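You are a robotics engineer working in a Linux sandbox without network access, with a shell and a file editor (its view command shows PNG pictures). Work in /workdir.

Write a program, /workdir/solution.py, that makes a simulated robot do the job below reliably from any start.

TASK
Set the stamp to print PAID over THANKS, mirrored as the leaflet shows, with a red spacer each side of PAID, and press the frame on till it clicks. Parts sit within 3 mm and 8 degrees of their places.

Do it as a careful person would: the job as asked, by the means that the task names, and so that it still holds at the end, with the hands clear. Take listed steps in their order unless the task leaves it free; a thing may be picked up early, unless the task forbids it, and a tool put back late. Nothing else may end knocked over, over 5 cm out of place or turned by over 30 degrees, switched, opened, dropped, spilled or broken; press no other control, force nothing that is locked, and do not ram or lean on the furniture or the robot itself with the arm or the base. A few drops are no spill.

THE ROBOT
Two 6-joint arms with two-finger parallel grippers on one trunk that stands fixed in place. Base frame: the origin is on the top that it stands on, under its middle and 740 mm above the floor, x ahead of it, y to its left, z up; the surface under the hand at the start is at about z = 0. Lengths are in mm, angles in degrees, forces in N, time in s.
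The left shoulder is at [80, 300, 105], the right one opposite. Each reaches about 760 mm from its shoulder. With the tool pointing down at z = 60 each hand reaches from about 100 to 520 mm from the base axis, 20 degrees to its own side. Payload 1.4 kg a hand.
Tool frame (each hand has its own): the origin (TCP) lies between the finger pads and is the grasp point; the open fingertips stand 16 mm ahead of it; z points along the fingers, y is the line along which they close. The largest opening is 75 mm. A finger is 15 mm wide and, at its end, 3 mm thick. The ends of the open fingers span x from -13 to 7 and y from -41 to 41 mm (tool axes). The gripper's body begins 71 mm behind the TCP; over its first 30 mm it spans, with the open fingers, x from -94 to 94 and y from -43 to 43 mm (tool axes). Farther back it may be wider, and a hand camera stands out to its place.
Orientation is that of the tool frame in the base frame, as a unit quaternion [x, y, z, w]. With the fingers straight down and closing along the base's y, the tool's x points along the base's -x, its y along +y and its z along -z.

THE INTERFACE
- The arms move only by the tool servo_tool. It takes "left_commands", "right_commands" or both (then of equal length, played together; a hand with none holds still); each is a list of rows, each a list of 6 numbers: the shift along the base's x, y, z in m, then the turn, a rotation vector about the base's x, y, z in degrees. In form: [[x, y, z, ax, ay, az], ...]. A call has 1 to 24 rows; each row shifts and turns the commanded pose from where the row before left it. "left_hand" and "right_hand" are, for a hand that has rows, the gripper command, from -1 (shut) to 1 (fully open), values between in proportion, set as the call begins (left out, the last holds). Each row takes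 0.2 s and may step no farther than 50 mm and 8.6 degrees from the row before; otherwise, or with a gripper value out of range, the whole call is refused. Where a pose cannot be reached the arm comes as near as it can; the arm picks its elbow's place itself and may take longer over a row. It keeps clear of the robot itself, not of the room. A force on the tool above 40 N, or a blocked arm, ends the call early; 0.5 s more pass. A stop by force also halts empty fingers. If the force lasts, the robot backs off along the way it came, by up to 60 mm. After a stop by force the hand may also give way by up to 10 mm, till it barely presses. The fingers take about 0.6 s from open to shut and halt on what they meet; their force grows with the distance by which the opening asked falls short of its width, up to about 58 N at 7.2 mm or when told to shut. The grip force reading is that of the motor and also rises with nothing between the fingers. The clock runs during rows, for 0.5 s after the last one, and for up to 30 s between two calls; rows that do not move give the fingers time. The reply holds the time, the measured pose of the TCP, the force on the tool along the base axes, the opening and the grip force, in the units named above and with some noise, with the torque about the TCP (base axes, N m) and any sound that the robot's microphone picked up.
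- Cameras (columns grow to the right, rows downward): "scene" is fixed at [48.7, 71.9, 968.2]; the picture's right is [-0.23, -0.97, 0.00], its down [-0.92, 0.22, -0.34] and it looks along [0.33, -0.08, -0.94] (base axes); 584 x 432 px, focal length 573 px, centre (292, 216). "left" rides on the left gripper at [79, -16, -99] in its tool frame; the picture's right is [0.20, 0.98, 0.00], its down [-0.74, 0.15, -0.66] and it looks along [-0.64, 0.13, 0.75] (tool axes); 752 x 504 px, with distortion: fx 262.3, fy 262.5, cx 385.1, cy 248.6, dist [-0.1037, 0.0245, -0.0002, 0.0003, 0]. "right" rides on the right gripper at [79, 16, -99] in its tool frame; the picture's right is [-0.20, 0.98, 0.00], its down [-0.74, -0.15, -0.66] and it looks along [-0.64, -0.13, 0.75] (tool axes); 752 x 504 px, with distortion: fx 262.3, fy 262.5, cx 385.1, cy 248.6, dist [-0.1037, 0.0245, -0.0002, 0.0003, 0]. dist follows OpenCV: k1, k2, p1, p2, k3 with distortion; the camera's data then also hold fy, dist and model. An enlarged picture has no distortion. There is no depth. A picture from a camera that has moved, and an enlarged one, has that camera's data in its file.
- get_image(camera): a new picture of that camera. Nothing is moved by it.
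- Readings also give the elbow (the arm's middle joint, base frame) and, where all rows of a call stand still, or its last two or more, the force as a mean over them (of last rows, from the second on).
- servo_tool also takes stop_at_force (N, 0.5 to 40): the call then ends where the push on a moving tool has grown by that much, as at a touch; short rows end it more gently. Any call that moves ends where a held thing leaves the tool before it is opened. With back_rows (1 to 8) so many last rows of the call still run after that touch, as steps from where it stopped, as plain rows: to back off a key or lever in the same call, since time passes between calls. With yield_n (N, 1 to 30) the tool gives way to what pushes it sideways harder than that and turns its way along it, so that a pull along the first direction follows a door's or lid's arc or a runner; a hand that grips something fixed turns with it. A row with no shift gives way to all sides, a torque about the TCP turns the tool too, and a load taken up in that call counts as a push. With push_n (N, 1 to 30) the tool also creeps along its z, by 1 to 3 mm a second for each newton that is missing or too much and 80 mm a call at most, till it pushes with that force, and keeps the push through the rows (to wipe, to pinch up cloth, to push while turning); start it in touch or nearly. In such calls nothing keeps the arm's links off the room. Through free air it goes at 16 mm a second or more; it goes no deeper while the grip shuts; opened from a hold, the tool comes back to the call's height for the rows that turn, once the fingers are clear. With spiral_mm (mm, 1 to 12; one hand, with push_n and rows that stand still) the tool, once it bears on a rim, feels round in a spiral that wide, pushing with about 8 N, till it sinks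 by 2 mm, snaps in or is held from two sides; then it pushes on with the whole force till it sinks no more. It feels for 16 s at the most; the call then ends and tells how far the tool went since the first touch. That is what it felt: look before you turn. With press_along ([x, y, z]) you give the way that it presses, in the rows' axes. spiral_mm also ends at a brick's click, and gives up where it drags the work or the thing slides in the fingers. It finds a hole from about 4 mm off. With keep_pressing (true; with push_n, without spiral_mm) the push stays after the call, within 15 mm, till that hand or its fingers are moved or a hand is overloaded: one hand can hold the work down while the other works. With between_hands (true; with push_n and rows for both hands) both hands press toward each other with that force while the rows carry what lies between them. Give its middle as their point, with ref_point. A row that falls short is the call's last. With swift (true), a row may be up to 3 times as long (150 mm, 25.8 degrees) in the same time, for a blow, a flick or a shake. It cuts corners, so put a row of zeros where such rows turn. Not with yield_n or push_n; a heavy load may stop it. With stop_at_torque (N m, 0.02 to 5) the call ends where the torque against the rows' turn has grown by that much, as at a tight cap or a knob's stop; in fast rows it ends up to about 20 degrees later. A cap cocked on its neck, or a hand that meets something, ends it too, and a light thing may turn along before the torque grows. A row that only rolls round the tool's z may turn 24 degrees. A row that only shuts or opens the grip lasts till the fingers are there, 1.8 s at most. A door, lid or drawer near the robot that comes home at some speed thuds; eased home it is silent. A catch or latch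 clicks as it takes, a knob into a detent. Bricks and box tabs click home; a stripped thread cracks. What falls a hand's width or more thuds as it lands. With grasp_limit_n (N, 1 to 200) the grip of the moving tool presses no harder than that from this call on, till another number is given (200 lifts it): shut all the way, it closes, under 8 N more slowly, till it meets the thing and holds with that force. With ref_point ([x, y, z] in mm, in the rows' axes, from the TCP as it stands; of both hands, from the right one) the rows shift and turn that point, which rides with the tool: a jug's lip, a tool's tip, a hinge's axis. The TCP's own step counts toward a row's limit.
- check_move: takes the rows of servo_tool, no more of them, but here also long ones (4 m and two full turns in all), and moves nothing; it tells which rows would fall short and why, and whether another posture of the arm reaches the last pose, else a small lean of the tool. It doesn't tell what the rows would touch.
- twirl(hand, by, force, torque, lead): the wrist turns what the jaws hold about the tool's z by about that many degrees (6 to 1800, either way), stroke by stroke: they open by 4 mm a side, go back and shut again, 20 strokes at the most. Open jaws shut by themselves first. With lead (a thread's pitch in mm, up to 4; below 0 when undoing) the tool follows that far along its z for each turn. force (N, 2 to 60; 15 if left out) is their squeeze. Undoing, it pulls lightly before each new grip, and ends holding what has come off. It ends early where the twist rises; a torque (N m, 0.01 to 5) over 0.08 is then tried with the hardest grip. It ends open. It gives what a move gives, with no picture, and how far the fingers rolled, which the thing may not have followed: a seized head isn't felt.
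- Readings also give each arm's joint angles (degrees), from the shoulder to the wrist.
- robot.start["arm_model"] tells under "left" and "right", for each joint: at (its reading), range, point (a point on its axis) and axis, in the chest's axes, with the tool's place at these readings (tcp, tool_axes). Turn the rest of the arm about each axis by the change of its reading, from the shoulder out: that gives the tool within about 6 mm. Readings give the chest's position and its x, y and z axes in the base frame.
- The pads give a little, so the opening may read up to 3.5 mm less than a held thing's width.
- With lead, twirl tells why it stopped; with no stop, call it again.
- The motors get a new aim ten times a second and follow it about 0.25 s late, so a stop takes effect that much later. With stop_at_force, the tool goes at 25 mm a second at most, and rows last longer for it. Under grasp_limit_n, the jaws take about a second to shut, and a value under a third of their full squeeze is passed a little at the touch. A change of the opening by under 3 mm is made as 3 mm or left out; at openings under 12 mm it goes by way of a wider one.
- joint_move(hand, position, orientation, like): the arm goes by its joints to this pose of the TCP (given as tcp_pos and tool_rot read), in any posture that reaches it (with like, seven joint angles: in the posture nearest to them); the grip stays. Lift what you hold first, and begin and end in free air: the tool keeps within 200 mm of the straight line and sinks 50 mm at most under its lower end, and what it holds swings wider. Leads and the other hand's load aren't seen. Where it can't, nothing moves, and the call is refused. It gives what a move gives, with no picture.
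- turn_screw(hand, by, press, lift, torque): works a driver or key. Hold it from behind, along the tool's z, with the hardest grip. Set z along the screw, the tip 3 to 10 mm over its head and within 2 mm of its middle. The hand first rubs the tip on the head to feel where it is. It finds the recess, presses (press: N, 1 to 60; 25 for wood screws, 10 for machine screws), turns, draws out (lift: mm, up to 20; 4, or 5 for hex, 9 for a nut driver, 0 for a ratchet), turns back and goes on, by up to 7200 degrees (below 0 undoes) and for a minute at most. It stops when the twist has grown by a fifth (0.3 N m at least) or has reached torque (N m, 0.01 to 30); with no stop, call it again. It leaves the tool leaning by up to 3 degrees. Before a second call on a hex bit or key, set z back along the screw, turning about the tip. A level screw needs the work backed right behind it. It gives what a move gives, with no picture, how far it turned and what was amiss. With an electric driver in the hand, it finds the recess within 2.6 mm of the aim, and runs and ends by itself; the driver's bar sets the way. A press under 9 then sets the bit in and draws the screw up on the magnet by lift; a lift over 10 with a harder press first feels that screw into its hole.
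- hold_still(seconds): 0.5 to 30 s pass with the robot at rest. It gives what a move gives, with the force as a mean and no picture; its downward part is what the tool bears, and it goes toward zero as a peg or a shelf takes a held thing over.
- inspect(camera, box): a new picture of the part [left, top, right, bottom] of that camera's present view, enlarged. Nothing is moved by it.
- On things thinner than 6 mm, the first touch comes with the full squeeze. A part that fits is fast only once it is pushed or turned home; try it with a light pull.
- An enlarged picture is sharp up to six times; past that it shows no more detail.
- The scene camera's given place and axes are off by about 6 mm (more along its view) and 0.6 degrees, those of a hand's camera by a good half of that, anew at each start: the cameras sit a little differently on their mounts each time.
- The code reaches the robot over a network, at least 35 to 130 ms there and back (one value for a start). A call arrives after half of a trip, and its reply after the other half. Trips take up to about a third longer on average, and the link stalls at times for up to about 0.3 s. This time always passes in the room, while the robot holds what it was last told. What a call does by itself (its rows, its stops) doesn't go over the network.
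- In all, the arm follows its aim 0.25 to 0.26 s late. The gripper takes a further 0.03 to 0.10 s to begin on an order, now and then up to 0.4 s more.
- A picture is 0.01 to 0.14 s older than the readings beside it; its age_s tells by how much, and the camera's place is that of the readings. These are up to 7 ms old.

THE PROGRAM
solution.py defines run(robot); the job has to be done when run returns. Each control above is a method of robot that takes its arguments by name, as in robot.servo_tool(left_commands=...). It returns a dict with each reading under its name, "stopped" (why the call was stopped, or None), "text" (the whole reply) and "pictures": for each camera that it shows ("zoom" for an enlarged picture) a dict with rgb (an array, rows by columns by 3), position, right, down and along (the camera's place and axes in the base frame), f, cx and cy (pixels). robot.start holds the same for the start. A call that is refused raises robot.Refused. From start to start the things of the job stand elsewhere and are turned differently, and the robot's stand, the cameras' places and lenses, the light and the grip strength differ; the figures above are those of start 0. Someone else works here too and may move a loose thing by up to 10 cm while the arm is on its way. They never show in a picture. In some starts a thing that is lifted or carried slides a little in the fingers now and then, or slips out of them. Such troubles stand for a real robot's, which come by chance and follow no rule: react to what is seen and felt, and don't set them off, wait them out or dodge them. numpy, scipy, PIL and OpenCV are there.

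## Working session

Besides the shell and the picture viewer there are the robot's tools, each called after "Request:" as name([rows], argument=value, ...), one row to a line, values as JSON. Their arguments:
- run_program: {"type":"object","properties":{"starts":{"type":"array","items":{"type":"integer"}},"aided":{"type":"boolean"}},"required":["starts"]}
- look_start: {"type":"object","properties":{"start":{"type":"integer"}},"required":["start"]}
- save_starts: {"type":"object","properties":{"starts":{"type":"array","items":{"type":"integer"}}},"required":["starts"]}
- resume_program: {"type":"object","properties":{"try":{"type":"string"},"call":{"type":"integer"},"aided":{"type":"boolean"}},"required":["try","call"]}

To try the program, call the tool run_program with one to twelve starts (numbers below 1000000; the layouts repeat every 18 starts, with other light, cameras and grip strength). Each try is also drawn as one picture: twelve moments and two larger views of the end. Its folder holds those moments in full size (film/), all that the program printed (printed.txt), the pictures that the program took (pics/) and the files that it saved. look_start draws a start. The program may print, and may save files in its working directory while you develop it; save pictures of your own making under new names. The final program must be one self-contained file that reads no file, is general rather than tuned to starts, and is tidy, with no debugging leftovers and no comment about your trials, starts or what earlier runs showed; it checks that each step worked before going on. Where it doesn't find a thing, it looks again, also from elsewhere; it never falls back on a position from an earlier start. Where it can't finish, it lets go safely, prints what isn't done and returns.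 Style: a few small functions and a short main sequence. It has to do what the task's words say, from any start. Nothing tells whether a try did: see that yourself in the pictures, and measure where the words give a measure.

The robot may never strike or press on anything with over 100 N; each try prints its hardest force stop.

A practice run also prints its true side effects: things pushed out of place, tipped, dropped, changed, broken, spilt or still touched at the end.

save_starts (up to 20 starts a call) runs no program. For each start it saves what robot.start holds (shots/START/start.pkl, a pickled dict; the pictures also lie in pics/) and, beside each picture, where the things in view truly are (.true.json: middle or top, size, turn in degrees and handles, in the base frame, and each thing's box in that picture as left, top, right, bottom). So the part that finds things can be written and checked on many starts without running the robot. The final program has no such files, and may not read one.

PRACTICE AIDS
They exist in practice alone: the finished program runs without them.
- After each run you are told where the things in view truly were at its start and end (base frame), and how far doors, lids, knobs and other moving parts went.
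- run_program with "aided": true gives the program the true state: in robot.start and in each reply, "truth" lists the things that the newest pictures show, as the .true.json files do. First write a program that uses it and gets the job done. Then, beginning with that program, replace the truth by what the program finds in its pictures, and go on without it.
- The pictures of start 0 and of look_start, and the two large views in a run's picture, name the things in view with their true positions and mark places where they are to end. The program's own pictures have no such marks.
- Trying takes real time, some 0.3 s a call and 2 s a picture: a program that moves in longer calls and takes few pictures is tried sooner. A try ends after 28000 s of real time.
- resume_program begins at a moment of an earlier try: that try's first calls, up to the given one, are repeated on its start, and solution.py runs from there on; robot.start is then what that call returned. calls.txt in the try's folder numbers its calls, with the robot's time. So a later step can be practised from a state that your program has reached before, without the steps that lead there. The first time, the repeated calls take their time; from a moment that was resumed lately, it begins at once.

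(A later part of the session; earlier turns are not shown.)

```bash
cd /workdir; ls; wc -l src/*.py solution.py; cat src/a_geo.py src/b_shapes.py src/c_vision.py
```

```text
build.py
exp
mont.py
pics
runs
shots
solution.py
src
start0
    80 src/a_geo.py
   111 src/b_shapes.py
   187 src/c_vision.py
   196 src/d_arm.py
   145 src/e_ground.py
   109 src/f_plan.py
   147 src/g_act.py
   105 src/h_stamp.py
    68 src/z_main.py
  1199 solution.py
  2347 total
from contextlib import suppress
from functools import lru_cache
from itertools import product

import cv2
import numpy as np
from numpy.linalg import inv, norm
from scipy.spatial.transform import Rotation

# ---------------------------------------------------------------- geometry (mm, degrees)


def rot(x=0.0, y=0.0, z=0.0):
    """The rotation with this rotation vector."""
    return cv2.Rodrigues(np.radians([x, y, z], dtype=float))[0]


def rotvec(R):
    return Rotation.from_matrix(R[:3, :3]).as_rotvec(degrees=True)


def pose(p=(0, 0, 0), R=np.eye(3)):
    T = np.eye(4)
    T[:3, :3], T[:3, 3] = R, p
    return T


def turn(x=0.0, y=0.0, z=0.0):
    return pose(R=rot(x, y, z))


def raised(T, height):
    return pose((0, 0, height)) @ T


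def apply(T, points):
    return np.asarray(points, float) @ T[:3, :3].T + T[:3, 3]


def nudge(T, d):
    return T @ pose(d[:3], rot(*d[3:]))


def offset(A, B):
    """Shift and turn from pose A to pose B, in A's axes."""
    M = inv(A) @ B
    return np.r_[M[:3, 3], rotvec(M)]


def unit(v):
    return v / (norm(v, axis=-1, keepdims=True) + 1e-9)


def heading(v):
    return np.degrees(np.arctan2(v[1], v[0]))


def aligning(a, b):
    """The least rotation that takes direction a to direction b."""
    axis = np.cross(a, b)
    return rot(*unit(axis) * np.degrees(np.arctan2(norm(axis), np.dot(a, b))))


def box(x, y, z):
    """A box from its ranges, as rows of least and greatest corner."""
    return np.sort(np.array([x, y, z], float).T, axis=0)


def lattice_points(corners, pitch):
    """Points on a box's faces, at most this far apart."""
    points = np.array(list(product(*(np.linspace(a, b, int((b - a) / pitch) + 2) for a, b in corners.T))))
    return points[(points[:, None] == corners).any((1, 2))]


def hidden(points, eye, boxes):
    """Which points one of the boxes hides from the eye."""
    ray = (eye - points + 1e-9)[:, None]
    a, b = ((boxes[:, 0] + .1) - points[:, None]) / ray, ((boxes[:, 1] - .1) - points[:, None]) / ray
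    return (np.maximum(np.minimum(a, b).max(2), 0) < np.minimum(np.maximum(a, b).min(2), 1)).any(1)


# ---------------------------------------------------------------- the parts

SPACER, UNREAD, MOUNT, FRAME = "spacer", "unread block", "mount", "frame"
BEND = [(np.sin(a), np.cos(a)) for a in np.radians(np.arange(0, 181, 30))]
S_HALF = [(0, 0), (1.5, .35), (2.8, 1.2), (3.35, 2.5), (2.9, 3.8), (1.6, 4.7), (0, 5), (-1.8, 4.6), (-3.1, 3.4)]
GLYPHS = {  # middle lines of the 2 mm strokes, mirrored, as seen on an upright block
    "P": [[(3.2, -5), (3.2, 5)] + [(-.5 - 3 * s, 2.15 + 2.85 * c) for s, c in BEND] + [(3.2, -.7)]],
    "A": [[(-4, -5), (0, 5), (4, -5)], [(-2.7, -1.8), (2.7, -1.8)]],
    "I": [[(0, -5), (0, 5)]],
    "D": [[(3.6, -5), (3.6, 5)] + [(.8 - 4.45 * s, 5 * c) for s, c in BEND] + [(3.6, -5)]],
    "T": [[(-4, 5), (4, 5)], [(0, -5), (0, 5)]],
    "H": [[(-3.5, -5), (-3.5, 5)], [(3.5, -5), (3.5, 5)], [(-3.5, 0), (3.5, 0)]],
    "N": [[(-3.4, 5), (-3.4, -5), (3.4, 5), (3.4, -5)]],
    "K": [[(3.2, -5), (3.2, 5)], [(-3.3, 5), (3.2, -1.2)], [(-3.8, -5), (.9, .9)]],
    "S": [S_HALF, [(-x, -y) for x, y in S_HALF]],
    "L": [[(3.1, 5), (3.1, -5), (-3.3, -5)]],
    "E": [[(-3.2, 5), (3.4, 5), (3.4, -5), (-3.2, -5)], [(-2.3, 0), (3.4, 0)]],
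}
X, Y, Z = np.eye(3)


def strokes(letter):
    return np.array([pair for line in GLYPHS.get(letter, []) for pair in zip(line, line[1:])], float)


def stroke_distance(points, letter):
    a, b = strokes(letter).transpose(1, 0, 2)
    d = points[..., None, :2] - a
    t = np.clip((d * (b - a)).sum(-1) / ((b - a) ** 2).sum(-1), 0, 1)
    return norm(d - t[..., None] * (b - a), axis=-1).min(-1)


def along(a, b, step):
    """The middles of equal parts of a line, and one part as a vector."""
    n = max(1, round(norm(b - a) / step))
    return [(a + (b - a) * (i + .5) / n, (b - a) / n) for i in range(n)]


def box_edges(corners, step, bevel):
    """Edge samples of a box with bevelled ends: place, run, two lines, three face normals."""
    axes = np.eye(3)
    for i, j, k in ((0, 1, 2), (1, 2, 0), (2, 0, 1)):
        for a, b in ((0, 0), (0, 1), (1, 0), (1, 1)):
            base = axes[j] * corners[a, j] + axes[k] * corners[b, k]
            one, other, cut = axes[j] * (2 * a - 1), axes[k] * (2 * b - 1), bevel * (i < 2)
            for p, run in along(base + axes[i] * (corners[0, i] + 1), base + axes[i] * (corners[1, i] - 1), step):
                yield p, run, p - cut * other, p - cut * one, one, one + other, other


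def glyph_edges(letter, step):
    """Edge samples, as in box_edges, of the raised letter."""
    for a, b in strokes(letter):
        for p, run in along(np.r_[a, 14], np.r_[b, 14], step):
            for side in (np.cross(unit(run), Z), np.cross(Z, unit(run))):
                if stroke_distance(p + 1.6 * side, letter) > 1.4:
                    yield p + side - Z, run, p + side, p + side - 2 * Z, Z, side, 0 * Z


class Shape:
    """The edges of a part made of boxes."""

    def __init__(self, boxes, step, bevel=1.0, letter=None):
        self.boxes = np.array(boxes)
        self.rows = np.array([e for b in boxes for e in box_edges(b, step, bevel)] + list(glyph_edges(letter, step)))
        self.radius = norm(self.boxes, axis=2).max()
        self.size = np.ptp(self.boxes, (0, 1))
        self.points = lattice_points(np.array([self.boxes.min((0, 1)), self.boxes.max((0, 1))]), 9)

    def edges(self, eye):
        """What the eye sees: places, runs, the two lines of each edge and how plain each line is."""
        rows = self.rows[~hidden(self.rows[:, 0], eye, self.boxes)]
        front = (((eye - rows[:, :1]) * rows[:, 4:]).sum(2) > 0).astype(int)
        weight = np.array([0, 1, .35])[front[:, :2] + front[:, 1:]]
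        seen = weight.any(1)
        return rows[seen, 0], rows[seen, 1], rows[seen, 2:4], weight[seen]


def bars(length, rail, bar, z):
    """The two end bars, two rails and middle bar that both the mount and the frame have."""
    return [box((-length, length), (-bar, bar), z)] + [
        b for s in (-1, 1) for b in (box((s * length, s * 54), (-29, 29), z),
                                     box((-length, length), (s * rail, s * 29), z))]


SHAPES = {name: Shape([box((-7, 7), (-8, 8), (-12, 12))], 1.6, letter=name) for name in [*GLYPHS, UNREAD]}
SHAPES[SPACER] = Shape([box((-7, 7), (-8, 8), (-10.5, 10.5))], 1.6)
SHAPES[MOUNT] = Shape(bars(42.9, 23.75, 7.25, (-9, 0)) + [box((-54, 54), (-29, 29), (-35, -9))], 4, .85)
SHAPES[FRAME] = Shape(bars(43.2, 24.05, 6.95, (-4.4, 4.4)), 4, .95)
GRID = np.stack(np.meshgrid(np.arange(-9, 9.1, .5), np.arange(-9, 9.1, .5), [13]), -1)[:, :, 0]
TEMPLATES = {name: np.clip(1.7 - stroke_distance(GRID[5:-5, 6:-6], name), 0, 1).astype("f4") for name in GLYPHS}



class Thing:
    """A part and its pose."""

    def __init__(self, name, T):
        self.name, self.T = name, T

    shape = property(lambda self: SHAPES[self.name or UNREAD])
    place = property(lambda self: self.T[:3, 3])
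    points = property(lambda self: apply(self.T, self.shape.points))
    foot = property(lambda self: self.points[:, 2].min())
    upright = property(lambda self: self.T[2, 2] > .9)

    def likenesses(self):
        """The poses in which it looks the same."""
        flips = [turn(), turn(x=180)] if self.name == SPACER else [turn()]
        turns = [turn(), turn(z=180)] if self.name in (*"HINS", SPACER, FRAME, MOUNT, UNREAD) else [turn()]
        return [self.T @ flip @ half for flip in flips for half in turns]

# ---------------------------------------------------------------- seeing


def camera_pose(picture):
    return pose(picture["position"], rot(*rotvec(np.array([picture["right"], picture["down"], picture["along"]]).T)))


class View:
    """A hand camera's picture, with the camera's place."""

    def __init__(self, picture, T, screens=()):
        self.T, self.eye, self.to_camera = T, T[:3, 3], inv(T)
        self.picture, self.screens = picture, list(screens)  # screens: (pose, boxes) of what stands in the way
        self.f = np.array([picture["f"], picture.get("fy", picture["f"])])
        self.centre = np.array([picture["cx"], picture["cy"]]) - .5
        self.k1, self.k2 = picture.get("dist", (0, 0))[:2]
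        self.size = np.array(picture["rgb"].shape[1::-1])
        r, g, b = cv2.split(np.log(cv2.GaussianBlur(picture["rgb"].astype("f4"), (0, 0), .8) + 12))
        self.image = cv2.merge([g, 3 * ((r + b) / 2 - g), r - b])  # brightness, lack of green, warmth

    def pixels(self, points):
        q = apply(self.to_camera, points)
        x = q[..., :2] / np.maximum(q[..., 2:], 1)
        r = np.minimum((x * x).sum(-1, keepdims=True), 5)
        return self.centre + self.f * x * (1 + self.k1 * r + self.k2 * r * r)

    def rays(self, uv):
        x = seen = (uv - self.centre) / self.f
        for _ in range(8):
            r = (x * x).sum(-1, keepdims=True)
            x = seen / (1 + self.k1 * r + self.k2 * r * r)
        return unit(x @ self.T[:3, :2].T + self.T[:3, 2])

    def scale(self, point):
        """Pixels a millimetre at this point."""
        return norm(self.pixels(point + self.T[:3, 0]) - self.pixels(point))

    def sample(self, uv, image=None):
        image = self.image if image is None else image
        values = cv2.remap(image, uv.reshape(len(uv), -1, 2).astype("f4"), None, cv2.INTER_LINEAR,
                           borderMode=cv2.BORDER_REPLICATE)
        return values.reshape(uv.shape[:-1] + image.shape[2:])

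    def shows(self, points):
        uv = self.pixels(points)
        seen = ((uv > 3) & (uv < self.size - 4)).all(-1)
        for T, boxes in self.screens:
            seen &= ~hidden(apply(inv(T), points), apply(inv(T), self.eye), boxes)
        return seen


def edge_peaks(view, lines, weight, run, normal, spread):
    """Offsets along the normals at which the picture has an edge, with their strengths."""
    steps, half = np.linspace(-3 * spread - 1, 3 * spread + 1, 33), max(1, spread / 3)
    across = (steps[:, None] + [-half, half])[:, :, None, None] * normal[:, None, None, None, None]
    lengthwise = np.linspace(-.5, .5, 7)[:, None] * run[:, None, None, None, None]
    colour = view.sample(view.pixels(lines)[:, :, None, None, None] + across + lengthwise).mean(4)
    contrast = np.sqrt(norm(colour[:, :, :, 1] - colour[:, :, :, 0], axis=3) + .02) - .2
    g = np.maximum((contrast * weight[..., None]).sum(1), 0)
    left, mid, right = g[:, :-2], g[:, 1:-1], g[:, 2:]
    between = np.clip((right - left) / (2 * (2 * mid - left - right) + 1e-9), -.5, .5) * (steps[1] - steps[0])
    return steps[1:-1] + between, (mid / (g.max(1, keepdims=True) + .05)) ** 2 * ((mid > left) & (mid >= right))


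def fit(view, shape, T, spreads=None, slack=(10, 10, 10, 4, 4, 4)):
    """Pull a pose onto the picture's edges. Gives the pose and the share of edges that were found."""
    start, prior, share = T, np.diag(1 / np.square(slack)), 0
    for spread in spreads or (1.5, 1, .6, .4, .25, .15)[0 if shape.radius > 30 else 2:]:
        spread = max(spread * view.scale(T[:3, 3]), .6)
        points, runs, lines, weight = shape.edges(apply(inv(T), view.eye))
        seen = view.shows(apply(T, points))
        if seen.mean() < .25:
            return T, 0
        points, runs, lines, weight = points[seen], runs[seen], lines[seen], weight[seen]
        uv = view.pixels(apply(T, points))
        run = view.pixels(apply(T, points + runs)) - uv
        normal = unit(run[:, ::-1] * [-1, 1])
        J = np.stack([((view.pixels(apply(nudge(T, e / 100), points)) - uv) * normal).sum(1) * 100
                      for e in np.eye(6)], 1)
        places, strength = edge_peaks(view, apply(T, lines), weight, run, normal, spread)
        worth = weight.max(1) * norm(run, axis=1) / norm(run, axis=1).mean()
        step = np.zeros(6)
        for _ in range(5):
            w = strength * np.exp(-.5 * ((places - (J @ step)[:, None]) / spread) ** 2)
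            aim, found = (w * places).sum(1) / (w.sum(1) + 1e-9), w.sum(1) / (w.sum(1) + .15)
            k = found * worth / (2 * spread ** 2)
            step = np.linalg.solve(J.T @ (J * k[:, None]) + prior, J.T @ (k * aim) + prior @ offset(T, start))
        T, share = nudge(T, step), np.average(found, weights=worth) / .85
    return T, share


def search(view, shape, poses, reach, cell):
    """Slide each pose across the picture to where its edges agree best. The best come first."""
    centre = poses[0][:3, 3]
    pitch, mid = view.scale(centre) * cell, view.pixels(centre)
    r = int(reach / cell)
    n = int(1.4 * shape.radius / cell) + r
    ticks = np.arange(-n, n + 1) * pitch
    crop = view.sample(mid + np.stack(np.meshgrid(ticks, ticks), -1), cv2.GaussianBlur(view.image, (0, 0), pitch / 2))
    gx, gy = cv2.Sobel(crop, -1, 1, 0) / 4, cv2.Sobel(crop, -1, 0, 1) / 4
    layers = []
    for a in np.arange(12) * np.pi / 12:
        c, s = float(np.cos(a)), float(np.sin(a))
        edge = np.maximum(norm(gx * c + gy * s, axis=2) - norm(gy * c - gx * s, axis=2), 0)
        layers.append(cv2.GaussianBlur(edge / (edge + .1), (0, 0), .8))
    windows = np.lib.stride_tricks.sliding_window_view(np.array(layers), (2 * r + 1, 2 * r + 1), (1, 2))
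    results = []
    for T in poses:
        _, runs, lines, weight = shape.edges(apply(inv(T), view.eye))
        points = lines[np.arange(len(lines)), weight.argmax(1)]
        uv = view.pixels(apply(T, points))
        run = view.pixels(apply(T, points + runs)) - uv
        layer = np.rint(np.arctan2(run[:, 0], -run[:, 1]) * 12 / np.pi).astype(int) % 12
        u, v = np.clip(np.rint((uv - mid) / pitch).astype(int) + n - r, 0, 2 * (n - r)).T
        worth = (weight.max(1) * norm(run, axis=1)).astype("f4")
        scores = np.tensordot(worth / worth.sum(), windows[layer, v, u], 1)
        row, column = np.unravel_index(scores.argmax(), scores.shape)
        results.append((scores.max(), pose(view.T[:3, :2] @ [column - r, row - r] * cell) @ T))
    return [T for _, T in sorted(results, key=lambda result: -result[0])]


def ink_map(view, point):
    """How much darker than their surroundings strokes of a letter's width are."""
    width = int(3.2 * view.scale(point)) * 2 + 1
    return cv2.morphologyEx(view.image[..., 0], cv2.MORPH_BLACKHAT, np.ones((width, width), "u1"))


def read_letter(view, ink, T):
    """The letter on the block's +z end: agreement, name and the pose in which it is upright."""
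    results = []
    for quarter in range(4):
        turned = T @ turn(z=90 * quarter)
        face = view.sample(view.pixels(apply(turned, GRID)), ink)
        for name, template in TEMPLATES.items():
            _, score, _, (u, v) = cv2.minMaxLoc(cv2.matchTemplate(face, template, cv2.TM_CCOEFF_NORMED))
            results.append((score * min(1, face.std() / .12), name, turned @ pose(((u - 6) / 2, (v - 5) / 2, 0))))
    return max(results, key=lambda result: result[0])


def name_block(view, ink, T):
    """Work out what a box-shaped fit is. Gives a score, the name and the pose."""
    T = T if (view.eye - T[:3, 3]) @ T[:3, 2] > 0 else T @ turn(x=180)
    eye = unit(apply(inv(T), view.eye))
    agreement, name, upright = read_letter(view, ink, T)
    results = []
    if agreement > .55 and eye[2] > .3:
        upright, share = fit(view, SHAPES[name], upright)
        results.append((share + read_letter(view, ink, upright)[0] - .8, name, upright))
    T, share = fit(view, SHAPES[UNREAD], T, (.25, .15))
    end = GRID[10:-10, 10:-10]
    sides = [(end * [1, 2, 0] + [0, 0, 7 * np.sign(eye[0])])[..., [2, 0, 1]],
             (end * [1, 2, 0] + [0, 0, 8 * np.sign(eye[1])])[..., [0, 2, 1]]]
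    on_end, on_side = (np.percentile(view.sample(view.pixels(apply(T, p)), ink), 85)
                       for p in (end, sides[int(abs(eye[1]) > abs(eye[0]))]))
    doubt = .05 + .3 * (on_side > .25) + .15 * (abs(T[2, 2]) > .5)
    return results + [(share - doubt, UNREAD, T if on_end > .3 else T @ turn(x=180))]


def resting_poses(view, point, rests, yaws, scales=(1, .94, 1.06)):
    return [pose(view.eye + (point - view.eye) * s, rot(z=yaw) @ rest) for s in scales for rest in rests for yaw in yaws]


def identify(view, kind, point):
    """The name and pose of the thing near this point; no name if nothing fits."""
    shape, ink, results = SHAPES[kind], ink_map(view, point), []
    large = kind in (MOUNT, FRAME)
    for rests in ([np.eye(3)], [rot(x=90), rot(y=90)])[:2 - large]:
        poses = resting_poses(view, point, rests, range(0, 180, 5 if large else 10))
        for T in search(view, shape, poses, *((24, 1.5) if large else (9, .7)))[:4]:
            T, share = fit(view, shape, T)
            results += name_block(view, ink, T) if kind == UNREAD else [(share, kind, T)]
    score, name, T = max(results, key=lambda result: result[0])
    if score < (.48 if large else .7) or abs(T[2, :3]).max() < .98 or abs(T[2, 3] - point[2]) > 25:
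        return None, pose(point)
    return name, T @ turn(x=180) if name == SPACER and T[2, 2] < -.5 else T


def follow(view, thing, reach, slack=(10, 10, 10, 2, 2, 4)):
    """Find a thing again within this reach of where it was. Tells whether that worked."""
    large = thing.shape.radius > 30
    T = search(view, thing.shape, [thing.T], reach, 1 if large else .7)[0]
    T, share = fit(view, thing.shape, T, slack=slack)
    found = share > (.45 if large else .68)
    if found:
        thing.T = T
    return found
```

```bash
cd /workdir; cat src/d_arm.py src/e_ground.py
```

```text
# ---------------------------------------------------------------- the arms

DOWN = turn(y=180)
TIP = np.array([2.5, 0, 15.5])  # where a thing's middle line meets the fingers' ends


@lru_cache(maxsize=None)
def hand_boxes(gap):
    """Slices of the fingers, the gripper's body and the camera."""
    fingers = [box((z - 22, 8), (s * gap / 2, s * (gap / 2 + np.interp(z, (-50, -14, 12), (25, 7.5, 4)))), (z - 4, z + 4))
               for z in range(12, -70, -8) for s in (-1, 1)]
    return np.array(fingers + [box((-94, 20), (-45, 45), (-170, -68)), box((60, 102), (-32, 32), (-125, -85))])


@lru_cache(maxsize=None)
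def hand_points(gap):
    return np.vstack([lattice_points(corners, 9) for corners in hand_boxes(gap)])


def row(A, B):
    return [*(B[:3, 3] - A[:3, 3]) / 1000, *rotvec(B[:3, :3] @ A[:3, :3].T)]


def rows(poses):
    return np.array([row(A, B) for A, B in zip(poses, poses[1:])])


class Chain:
    """An arm's joints."""

    def __init__(self, start, name):
        model, chest = start["arm_model"][name], pose(start["chest position"], np.transpose(start["chest axes"]))
        self.used = np.any(model["axis"], 1)
        self.axes = unit(np.array(model["axis"])[self.used] @ chest[:3, :3].T)
        self.points = apply(chest, model["point"])[self.used]
        self.home, self.limits = np.array(model["at"])[self.used], np.array(model["range"])[self.used]
        self.tool = chest @ pose(model["tcp"], rot(*rotvec(np.transpose(model["tool_axes"]))))

    def forward(self, q):
        """The tool's pose and its Jacobian."""
        T, axes, points = np.eye(4), [], []
        for axis, point, angle in zip(self.axes, self.points, q - self.home):
            axes.append(T[:3, :3] @ axis)
            points.append(apply(T, point))
            R = rot(*axis * angle)
            T = T @ pose(point - R @ point, R)
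        T = T @ self.tool
        return T, np.c_[np.radians(np.cross(axes, T[:3, 3] - points)), axes].T

    def bearing(self, T):
        return heading(apply(T, (-44, 0, -165)) - self.points[0])

    def solve(self, T):
        """The joint angles for a pose and the least margin to their limits."""
        bearing, sense = self.bearing(T), self.axes[0, 2]
        q = np.array([sense * bearing, 15, 90, 70, 90, -sense * ((heading(T[:3, 1]) - bearing + 90) % 360 - 180)])
        for _ in range(15):
            reached, J = self.forward(q)
            error = np.multiply(row(reached, T), [1000, 1000, 1000, 1, 1, 1])
            if abs(error).max() < .02:
                return q, min((q - self.limits[:, 0]).min(), (self.limits[:, 1] - q).min())
            step = np.linalg.solve(J.T @ J + 1e-3 * np.eye(6), J.T @ error)
            q = q + step * min(1, 25 / abs(step).max())
        return q, -99


class Arm:
    """An arm with its gripper and camera. Its poses are the readings, levelled by what the camera has seen."""

    def __init__(self, robot, name):
        self.robot, self.name, self.chain = robot, name, Chain(robot.start, name)
        self.foot, self.inward = self.chain.points[0] * [1, 1, 0], -np.sign(self.chain.points[0, 1])
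        self.load = None  # what it holds, posed in the tool's axes
        self.read(robot.start)
        self.given_camera = inv(self.reading) @ camera_pose(robot.start["pictures"][name])
        self.camera, self.tilt = self.given_camera, np.eye(3)
        self.wide = View(robot.start["pictures"][name], self.camera)

    def read(self, reply):
        position, quaternion = reply[f"{self.name}_tcp_pos"], reply[f"{self.name}_tool_rot"]
        self.reading = pose(position, Rotation.from_quat(quaternion).as_matrix())
        self.joints = np.array(reply[f"{self.name}_joint angles"])[self.chain.used]
        self.gap, self.force = reply[f"{self.name}_finger_gap"], np.array(reply[f"{self.name}_ft_force"])
        return reply

    def levelling(self, T):
        swing = rot(z=self.chain.bearing(T))
        return swing @ self.tilt @ swing.T

    def as_read(self, T):
        return pose(T[:3, 3], self.levelling(T).T @ T[:3, :3])

    @property
    def pose(self):
        return pose(self.reading[:3, 3], self.levelling(self.reading) @ self.reading[:3, :3])

    def level(self, thing):
        """Learn the hand's true tilt from a thing that rests on the table, and set its pose right."""
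        before, swing = self.pose, rot(z=self.chain.bearing(self.reading))
        up = thing.T[:3, abs(thing.T[2, :3]).argmax()]
        self.tilt = swing.T @ aligning(up * np.sign(up[2]), Z) @ swing @ self.tilt
        thing.T = self.pose @ inv(before) @ thing.T

    def carried(self):
        return Thing(self.load.name, self.pose @ self.load.T)

    def points(self, T):
        """Points of the hand and its load at this pose."""
        return apply(T, np.vstack([hand_points(round(self.gap))] + ([self.load.points] if self.load else [])))

    def play(self, steps, gap=None, **options):
        if gap is not None:
            options[f"{self.name}_hand"] = float(np.clip(gap / 37.5 - 1, -1, 1))
        for i in range(0, len(steps), 24):
            options[f"{self.name}_commands"] = np.array(steps[i:i + 24], float).tolist()
            reply = self.read(self.robot.servo_tool(**options))
            if reply["stopped"]:
                break
        return reply

    def grip(self, gap, **options):
        return self.play([[0] * 6] * 5, gap, **options)

    def move(self, T, step=20, **options):
        """In a straight line."""
        whole = np.array(row(self.reading, self.as_read(T)))
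        n = int(max(norm(whole[:3]) * 1000 / step, norm(whole[3:]) / 6)) + 1
        return self.play([whole / n] * n, **options)

    def reaches(self, *poses):
        return all(self.chain.solve(self.as_read(T))[1] > 2 for T in poses)

    def path(self, *poses):
        """Poses, a row apart, on the way by the joints from where the arm stands through these."""
        corners, way = [self.joints] + [self.chain.solve(self.as_read(T))[0] for T in poses], []
        for a, b in zip(corners, corners[1:]):
            for n in range(int(abs(b - a).max() / 6) + 1, 200):
                leg = [self.chain.forward(q)[0] for q in np.linspace(a, b, n + 1)]
                if (norm(rows(leg).reshape(n, 2, 3), axis=2) < (.035, 8)).all():
                    break
            way += leg[bool(way):]
        return way

    def allows(self, *poses):
        """Whether the robot can go through these poses and keep clear of itself."""
        way = self.path(*poses)
        way = [way[i] for i in np.unique(np.linspace(0, len(way) - 1, 25).round().astype(int))]
        return "fall short" not in self.robot.check_move(**{f"{self.name}_commands": rows(way).tolist()})["text"]

    def polar(self, radius, bearing, height, lean=0, roll=0):
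        """A pose about the arm's foot. The bearing counts toward the other arm, the lean is outward."""
        return (pose(self.foot) @ turn(z=bearing * self.inward) @ pose((radius, 0, height)) @ turn(y=-lean)
                @ turn(z=roll) @ DOWN)

    def place_of(self, point):
        """The radius and bearing of a point."""
        return norm((point - self.foot)[:2]), heading(point - self.foot) * self.inward

    def look(self, point=None, radius=0, hiding=False):
        """The whole picture, or an enlarged one that shows this far around a point."""
        if point is None:
            picture = self.robot.get_image(camera=self.name)["pictures"][self.name]
        else:
            point = apply(inv(self.pose), point)
            half = np.clip(radius * self.wide.scale(point), 42, 250) * np.array([1.49, 1])
            middle = np.clip(self.wide.pixels(point), half, self.wide.size - half)
            corners = np.r_[middle - half, middle + half].round().astype(int).tolist()
            picture = self.robot.inspect(camera=self.name, box=corners)["pictures"]["zoom"]
        self.reading = camera_pose(picture) @ inv(self.given_camera)
        return self.view(picture, hiding)

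    def view(self, picture, hiding=False):
        screens = [(self.pose, hand_boxes(round(self.gap + 2 * bool(self.load)))[:-1])]
        if self.load and hiding:
            screens.append((self.pose @ self.load.T, self.load.shape.boxes))
        return View(picture, self.pose @ self.camera, screens)

    def calibrate(self, views):
        """Place the camera by the fingertips, which are dark in all of these like views."""
        view = View(views[0].picture, self.given_camera)
        light, ticks, sides, wanted = np.exp(np.max([v.image[..., 0] for v in views], 0)), np.arange(-12, 12, .1), [], []
        for side in (-1, 1):
            tip = np.array([6.5, side * (self.gap / 2 + 1.6), 15])
            uv = view.pixels(tip) + np.stack(np.meshgrid(ticks, ticks), -1) * view.scale(tip)
            shade = view.sample(uv, light)
            dark = (shade < (np.percentile(shade, 3) + np.median(shade)) / 2).astype("u1")
            _, labels, stats, _ = cv2.connectedComponentsWithStats(dark)
            finger = 1 + stats[1:, cv2.CC_STAT_AREA].argmax()
            end = slice(stats[finger, cv2.CC_STAT_TOP], stats[finger, cv2.CC_STAT_TOP] + 12)
            ray = view.rays(uv[end][labels[end] == finger].mean(0))
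            sides.append(np.eye(3) - np.outer(ray, ray))
            wanted.append(sides[-1] @ tip)
        self.camera = pose(np.linalg.solve(sum(sides), sum(wanted)), self.given_camera[:3, :3])
        self.wide = View(self.wide.picture, self.camera)


# ---------------------------------------------------------------- the table from above

CELL, TRUNK = 2, 34
TABLE = np.stack(np.meshgrid(np.arange(-250, 750, CELL), np.arange(-550, 550, CELL), [10], indexing="ij"), -1)[:, :, 0]


def disc(radius):
    return cv2.getStructuringElement(cv2.MORPH_ELLIPSE, (int(radius / CELL) * 2 + 1,) * 2)


def morph(mask, operation, radius):
    return cv2.morphologyEx(mask.astype("u1"), operation, disc(radius)) > 0


def room(mask):
    """How far each cell is from the mask's edge."""
    return CELL * np.minimum(cv2.distanceTransform(mask.astype("u1"), cv2.DIST_L2, 5), 999)


def patches(mask):
    """The connected parts of a mask, each as a mask."""
    count, labels = cv2.connectedComponents(mask.astype("u1"))
    return (labels == i for i in range(1, count))


def cells(points):
    index = np.rint((points[..., :2] - TABLE[0, 0, :2]) / CELL).astype(int)
    return tuple(np.moveaxis(np.clip(index, 0, np.subtract(TABLE.shape[:2], 1)), -1, 0))


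class Overhead:
    """A view laid flat on the table, sorted by colour into ground (table or board) and things."""

    def __init__(self, view):
        rays = unit(TABLE - view.eye)
        self.eye, self.steep = view.eye, -rays[..., 2]
        seen = (self.steep > .48) & (rays @ view.T[:3, 2] > .45)
        seen[seen] = view.shows(TABLE[seen])
        self.seen = morph(seen, cv2.MORPH_ERODE, 4)
        _, pink, warmth = cv2.split(view.sample(view.pixels(TABLE)))
        tint = pink / 3 - .12 * warmth
        values = np.sort(tint[self.seen])
        third = len(values) // 3
        self.tint = tint - values[third // 2 + (values[third:] - values[:-third]).argmin()]
        self.blue = self.seen & (warmth < np.percentile(warmth[self.seen & (self.tint < .02)], 20) - .5)
        self.other = morph(self.seen & (self.tint > .04) & ~self.blue, cv2.MORPH_CLOSE, 2)
        self.ground = self.seen & ~self.other & ~self.blue
        inner = morph(self.ground, cv2.MORPH_ERODE, 4)
        warmest, coldest = (s * cv2.dilate(np.where(inner, s * warmth, -9), disc(6)) for s in (1, -1))
        self.step = warmest - coldest > .3  # the board's edges

    def spots(self):
        """Patches of the size of a part: the likely kind and the middle of each, the nearest first."""
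        large = morph(self.other, cv2.MORPH_OPEN, 17)
        small = morph(self.other & ~morph(large, cv2.MORPH_DILATE, 4), cv2.MORPH_OPEN, 4)
        frames = morph(morph(self.blue, cv2.MORPH_CLOSE, 14), cv2.MORPH_OPEN, 14)
        spots = []
        for kind, mask, least, most, height, rim in ((UNREAD, small, 130, 1500, 16, 6), (MOUNT, large, 4000, 16000, 32, 12),
                                                     (FRAME, frames, 4000, 9000, 10, 12)):
            for patch in patches(mask):
                middle, around = TABLE[patch].mean(0), morph(patch, cv2.MORPH_DILATE, rim) & ~patch
                if least < patch.sum() * CELL ** 2 < most and self.ground[around].mean() > .5 and self.steep[cells(middle)] > .6:
                    red = kind == UNREAD and np.median(self.tint[patch]) > .17
                    spots.append((SPACER if red else kind, at_height(self.eye, middle, height)))
        return sorted(spots, key=lambda spot: norm(spot[1] - self.eye))


def at_height(eye, point, height):
    return eye + (point - eye) * (eye[2] - height) / (eye[2] - point[2])


def apart(a, b):
    return norm(a[:2] - b[:2])


class Bench:
    """What the hands have seen of the table."""

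    def __init__(self):
        self.things, self.steep = [], np.zeros(TABLE.shape[:2])
        self.ground, self.step = self.steep > 0, self.steep > 0

    def named(self, *names):
        return [thing for thing in self.things if thing.name in names]

    def known(self, kind, point):
        """The thing that a spot is taken to be."""
        kinds = (kind,) if kind in (MOUNT, FRAME, SPACER) else (*GLYPHS, UNREAD)
        near = [t for t in self.named(*kinds) if apart(t.place, point) < 14 + t.shape.radius * .7]
        return min(near, key=lambda thing: apart(thing.place, point), default=None)

    def examine(self, arm, kind, point):
        """Enlarge a spot and note what it is."""
        name, T = identify(arm.look(point, SHAPES[kind].radius + 18), kind, point)
        old, new = self.known(kind, point), Thing(name, T)
        if name is None and (old or kind in (MOUNT, FRAME)):
            return None
        stale = [old] + self.named(*{name} & {MOUNT, FRAME}) + [t for t in self.named(None) if apart(t.place, point) < 25]
        self.things = [thing for thing in self.things if thing not in stale] + [new]
        return new if name else None

    def scan(self, arm, near=None):
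        """Bring up to date what the hand's camera shows. Gives the thing nearest to the point, looked at closely."""
        view = arm.look(hiding=True)
        spots = sorted(Overhead(view).spots(), key=lambda spot: 0 if near is None else apart(spot[1], near))
        first = self.examine(arm, *spots[0]) if spots else None
        if first:
            arm.level(first)
        flat = Overhead(arm.view(view.picture, hiding=True))
        better = flat.seen & (flat.steep > np.minimum(self.steep, .8))
        self.steep[better], self.ground[better], self.step[better] = flat.steep[better], flat.ground[better], flat.step[better]
        bare, found = room(flat.ground & (flat.steep > .6)) > 12, [first]
        for kind, point in flat.spots():
            thing = self.known(kind, point)
            if thing is None or thing not in found and thing.name == UNREAD and thing.upright:
                thing = self.examine(arm, kind, point)
            elif thing not in found and kind not in (MOUNT, FRAME) and flat.steep[cells(point)] > .75:
                thing.T[:3, 3] = at_height(flat.eye, point, thing.place[2])
            found.append(thing)
        self.things = [t for t in self.things if t in found or t.name == MOUNT or not bare[cells(t.place)]]
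        return first

    def solid(self):
        """Where large things stand, or nothing has been seen."""
        return morph(~self.ground, cv2.MORPH_OPEN, 42)

    def heights(self, margin, without=None):
        """How high things may stand in each cell. The leaflet ahead leans back."""
        heights = np.where(TABLE[..., 0] > 300, 2 * room(morph(self.solid(), cv2.MORPH_DILATE, margin)), 0).astype("f4")
        heights[norm(TABLE[..., :2], axis=2) < TRUNK + margin] = 999
        for thing in self.things:
            if thing is not without:
                outline = cv2.convexHull(np.stack(cells(thing.points)[::-1], 1).astype("i4"))
                top = 53 if thing.name == MOUNT else np.ptp(thing.points[:, 2]) + 10
                layer = cv2.dilate(cv2.fillConvexPoly(0 * heights, outline, float(top)), disc(margin))
                heights = np.maximum(heights, layer)
        return heights


def headroom(heights, points):
    """How far the points stay above the things."""
    below = heights[cells(points)]
    return np.where(below > 0, points[:, 2] - below, 99).min()
```

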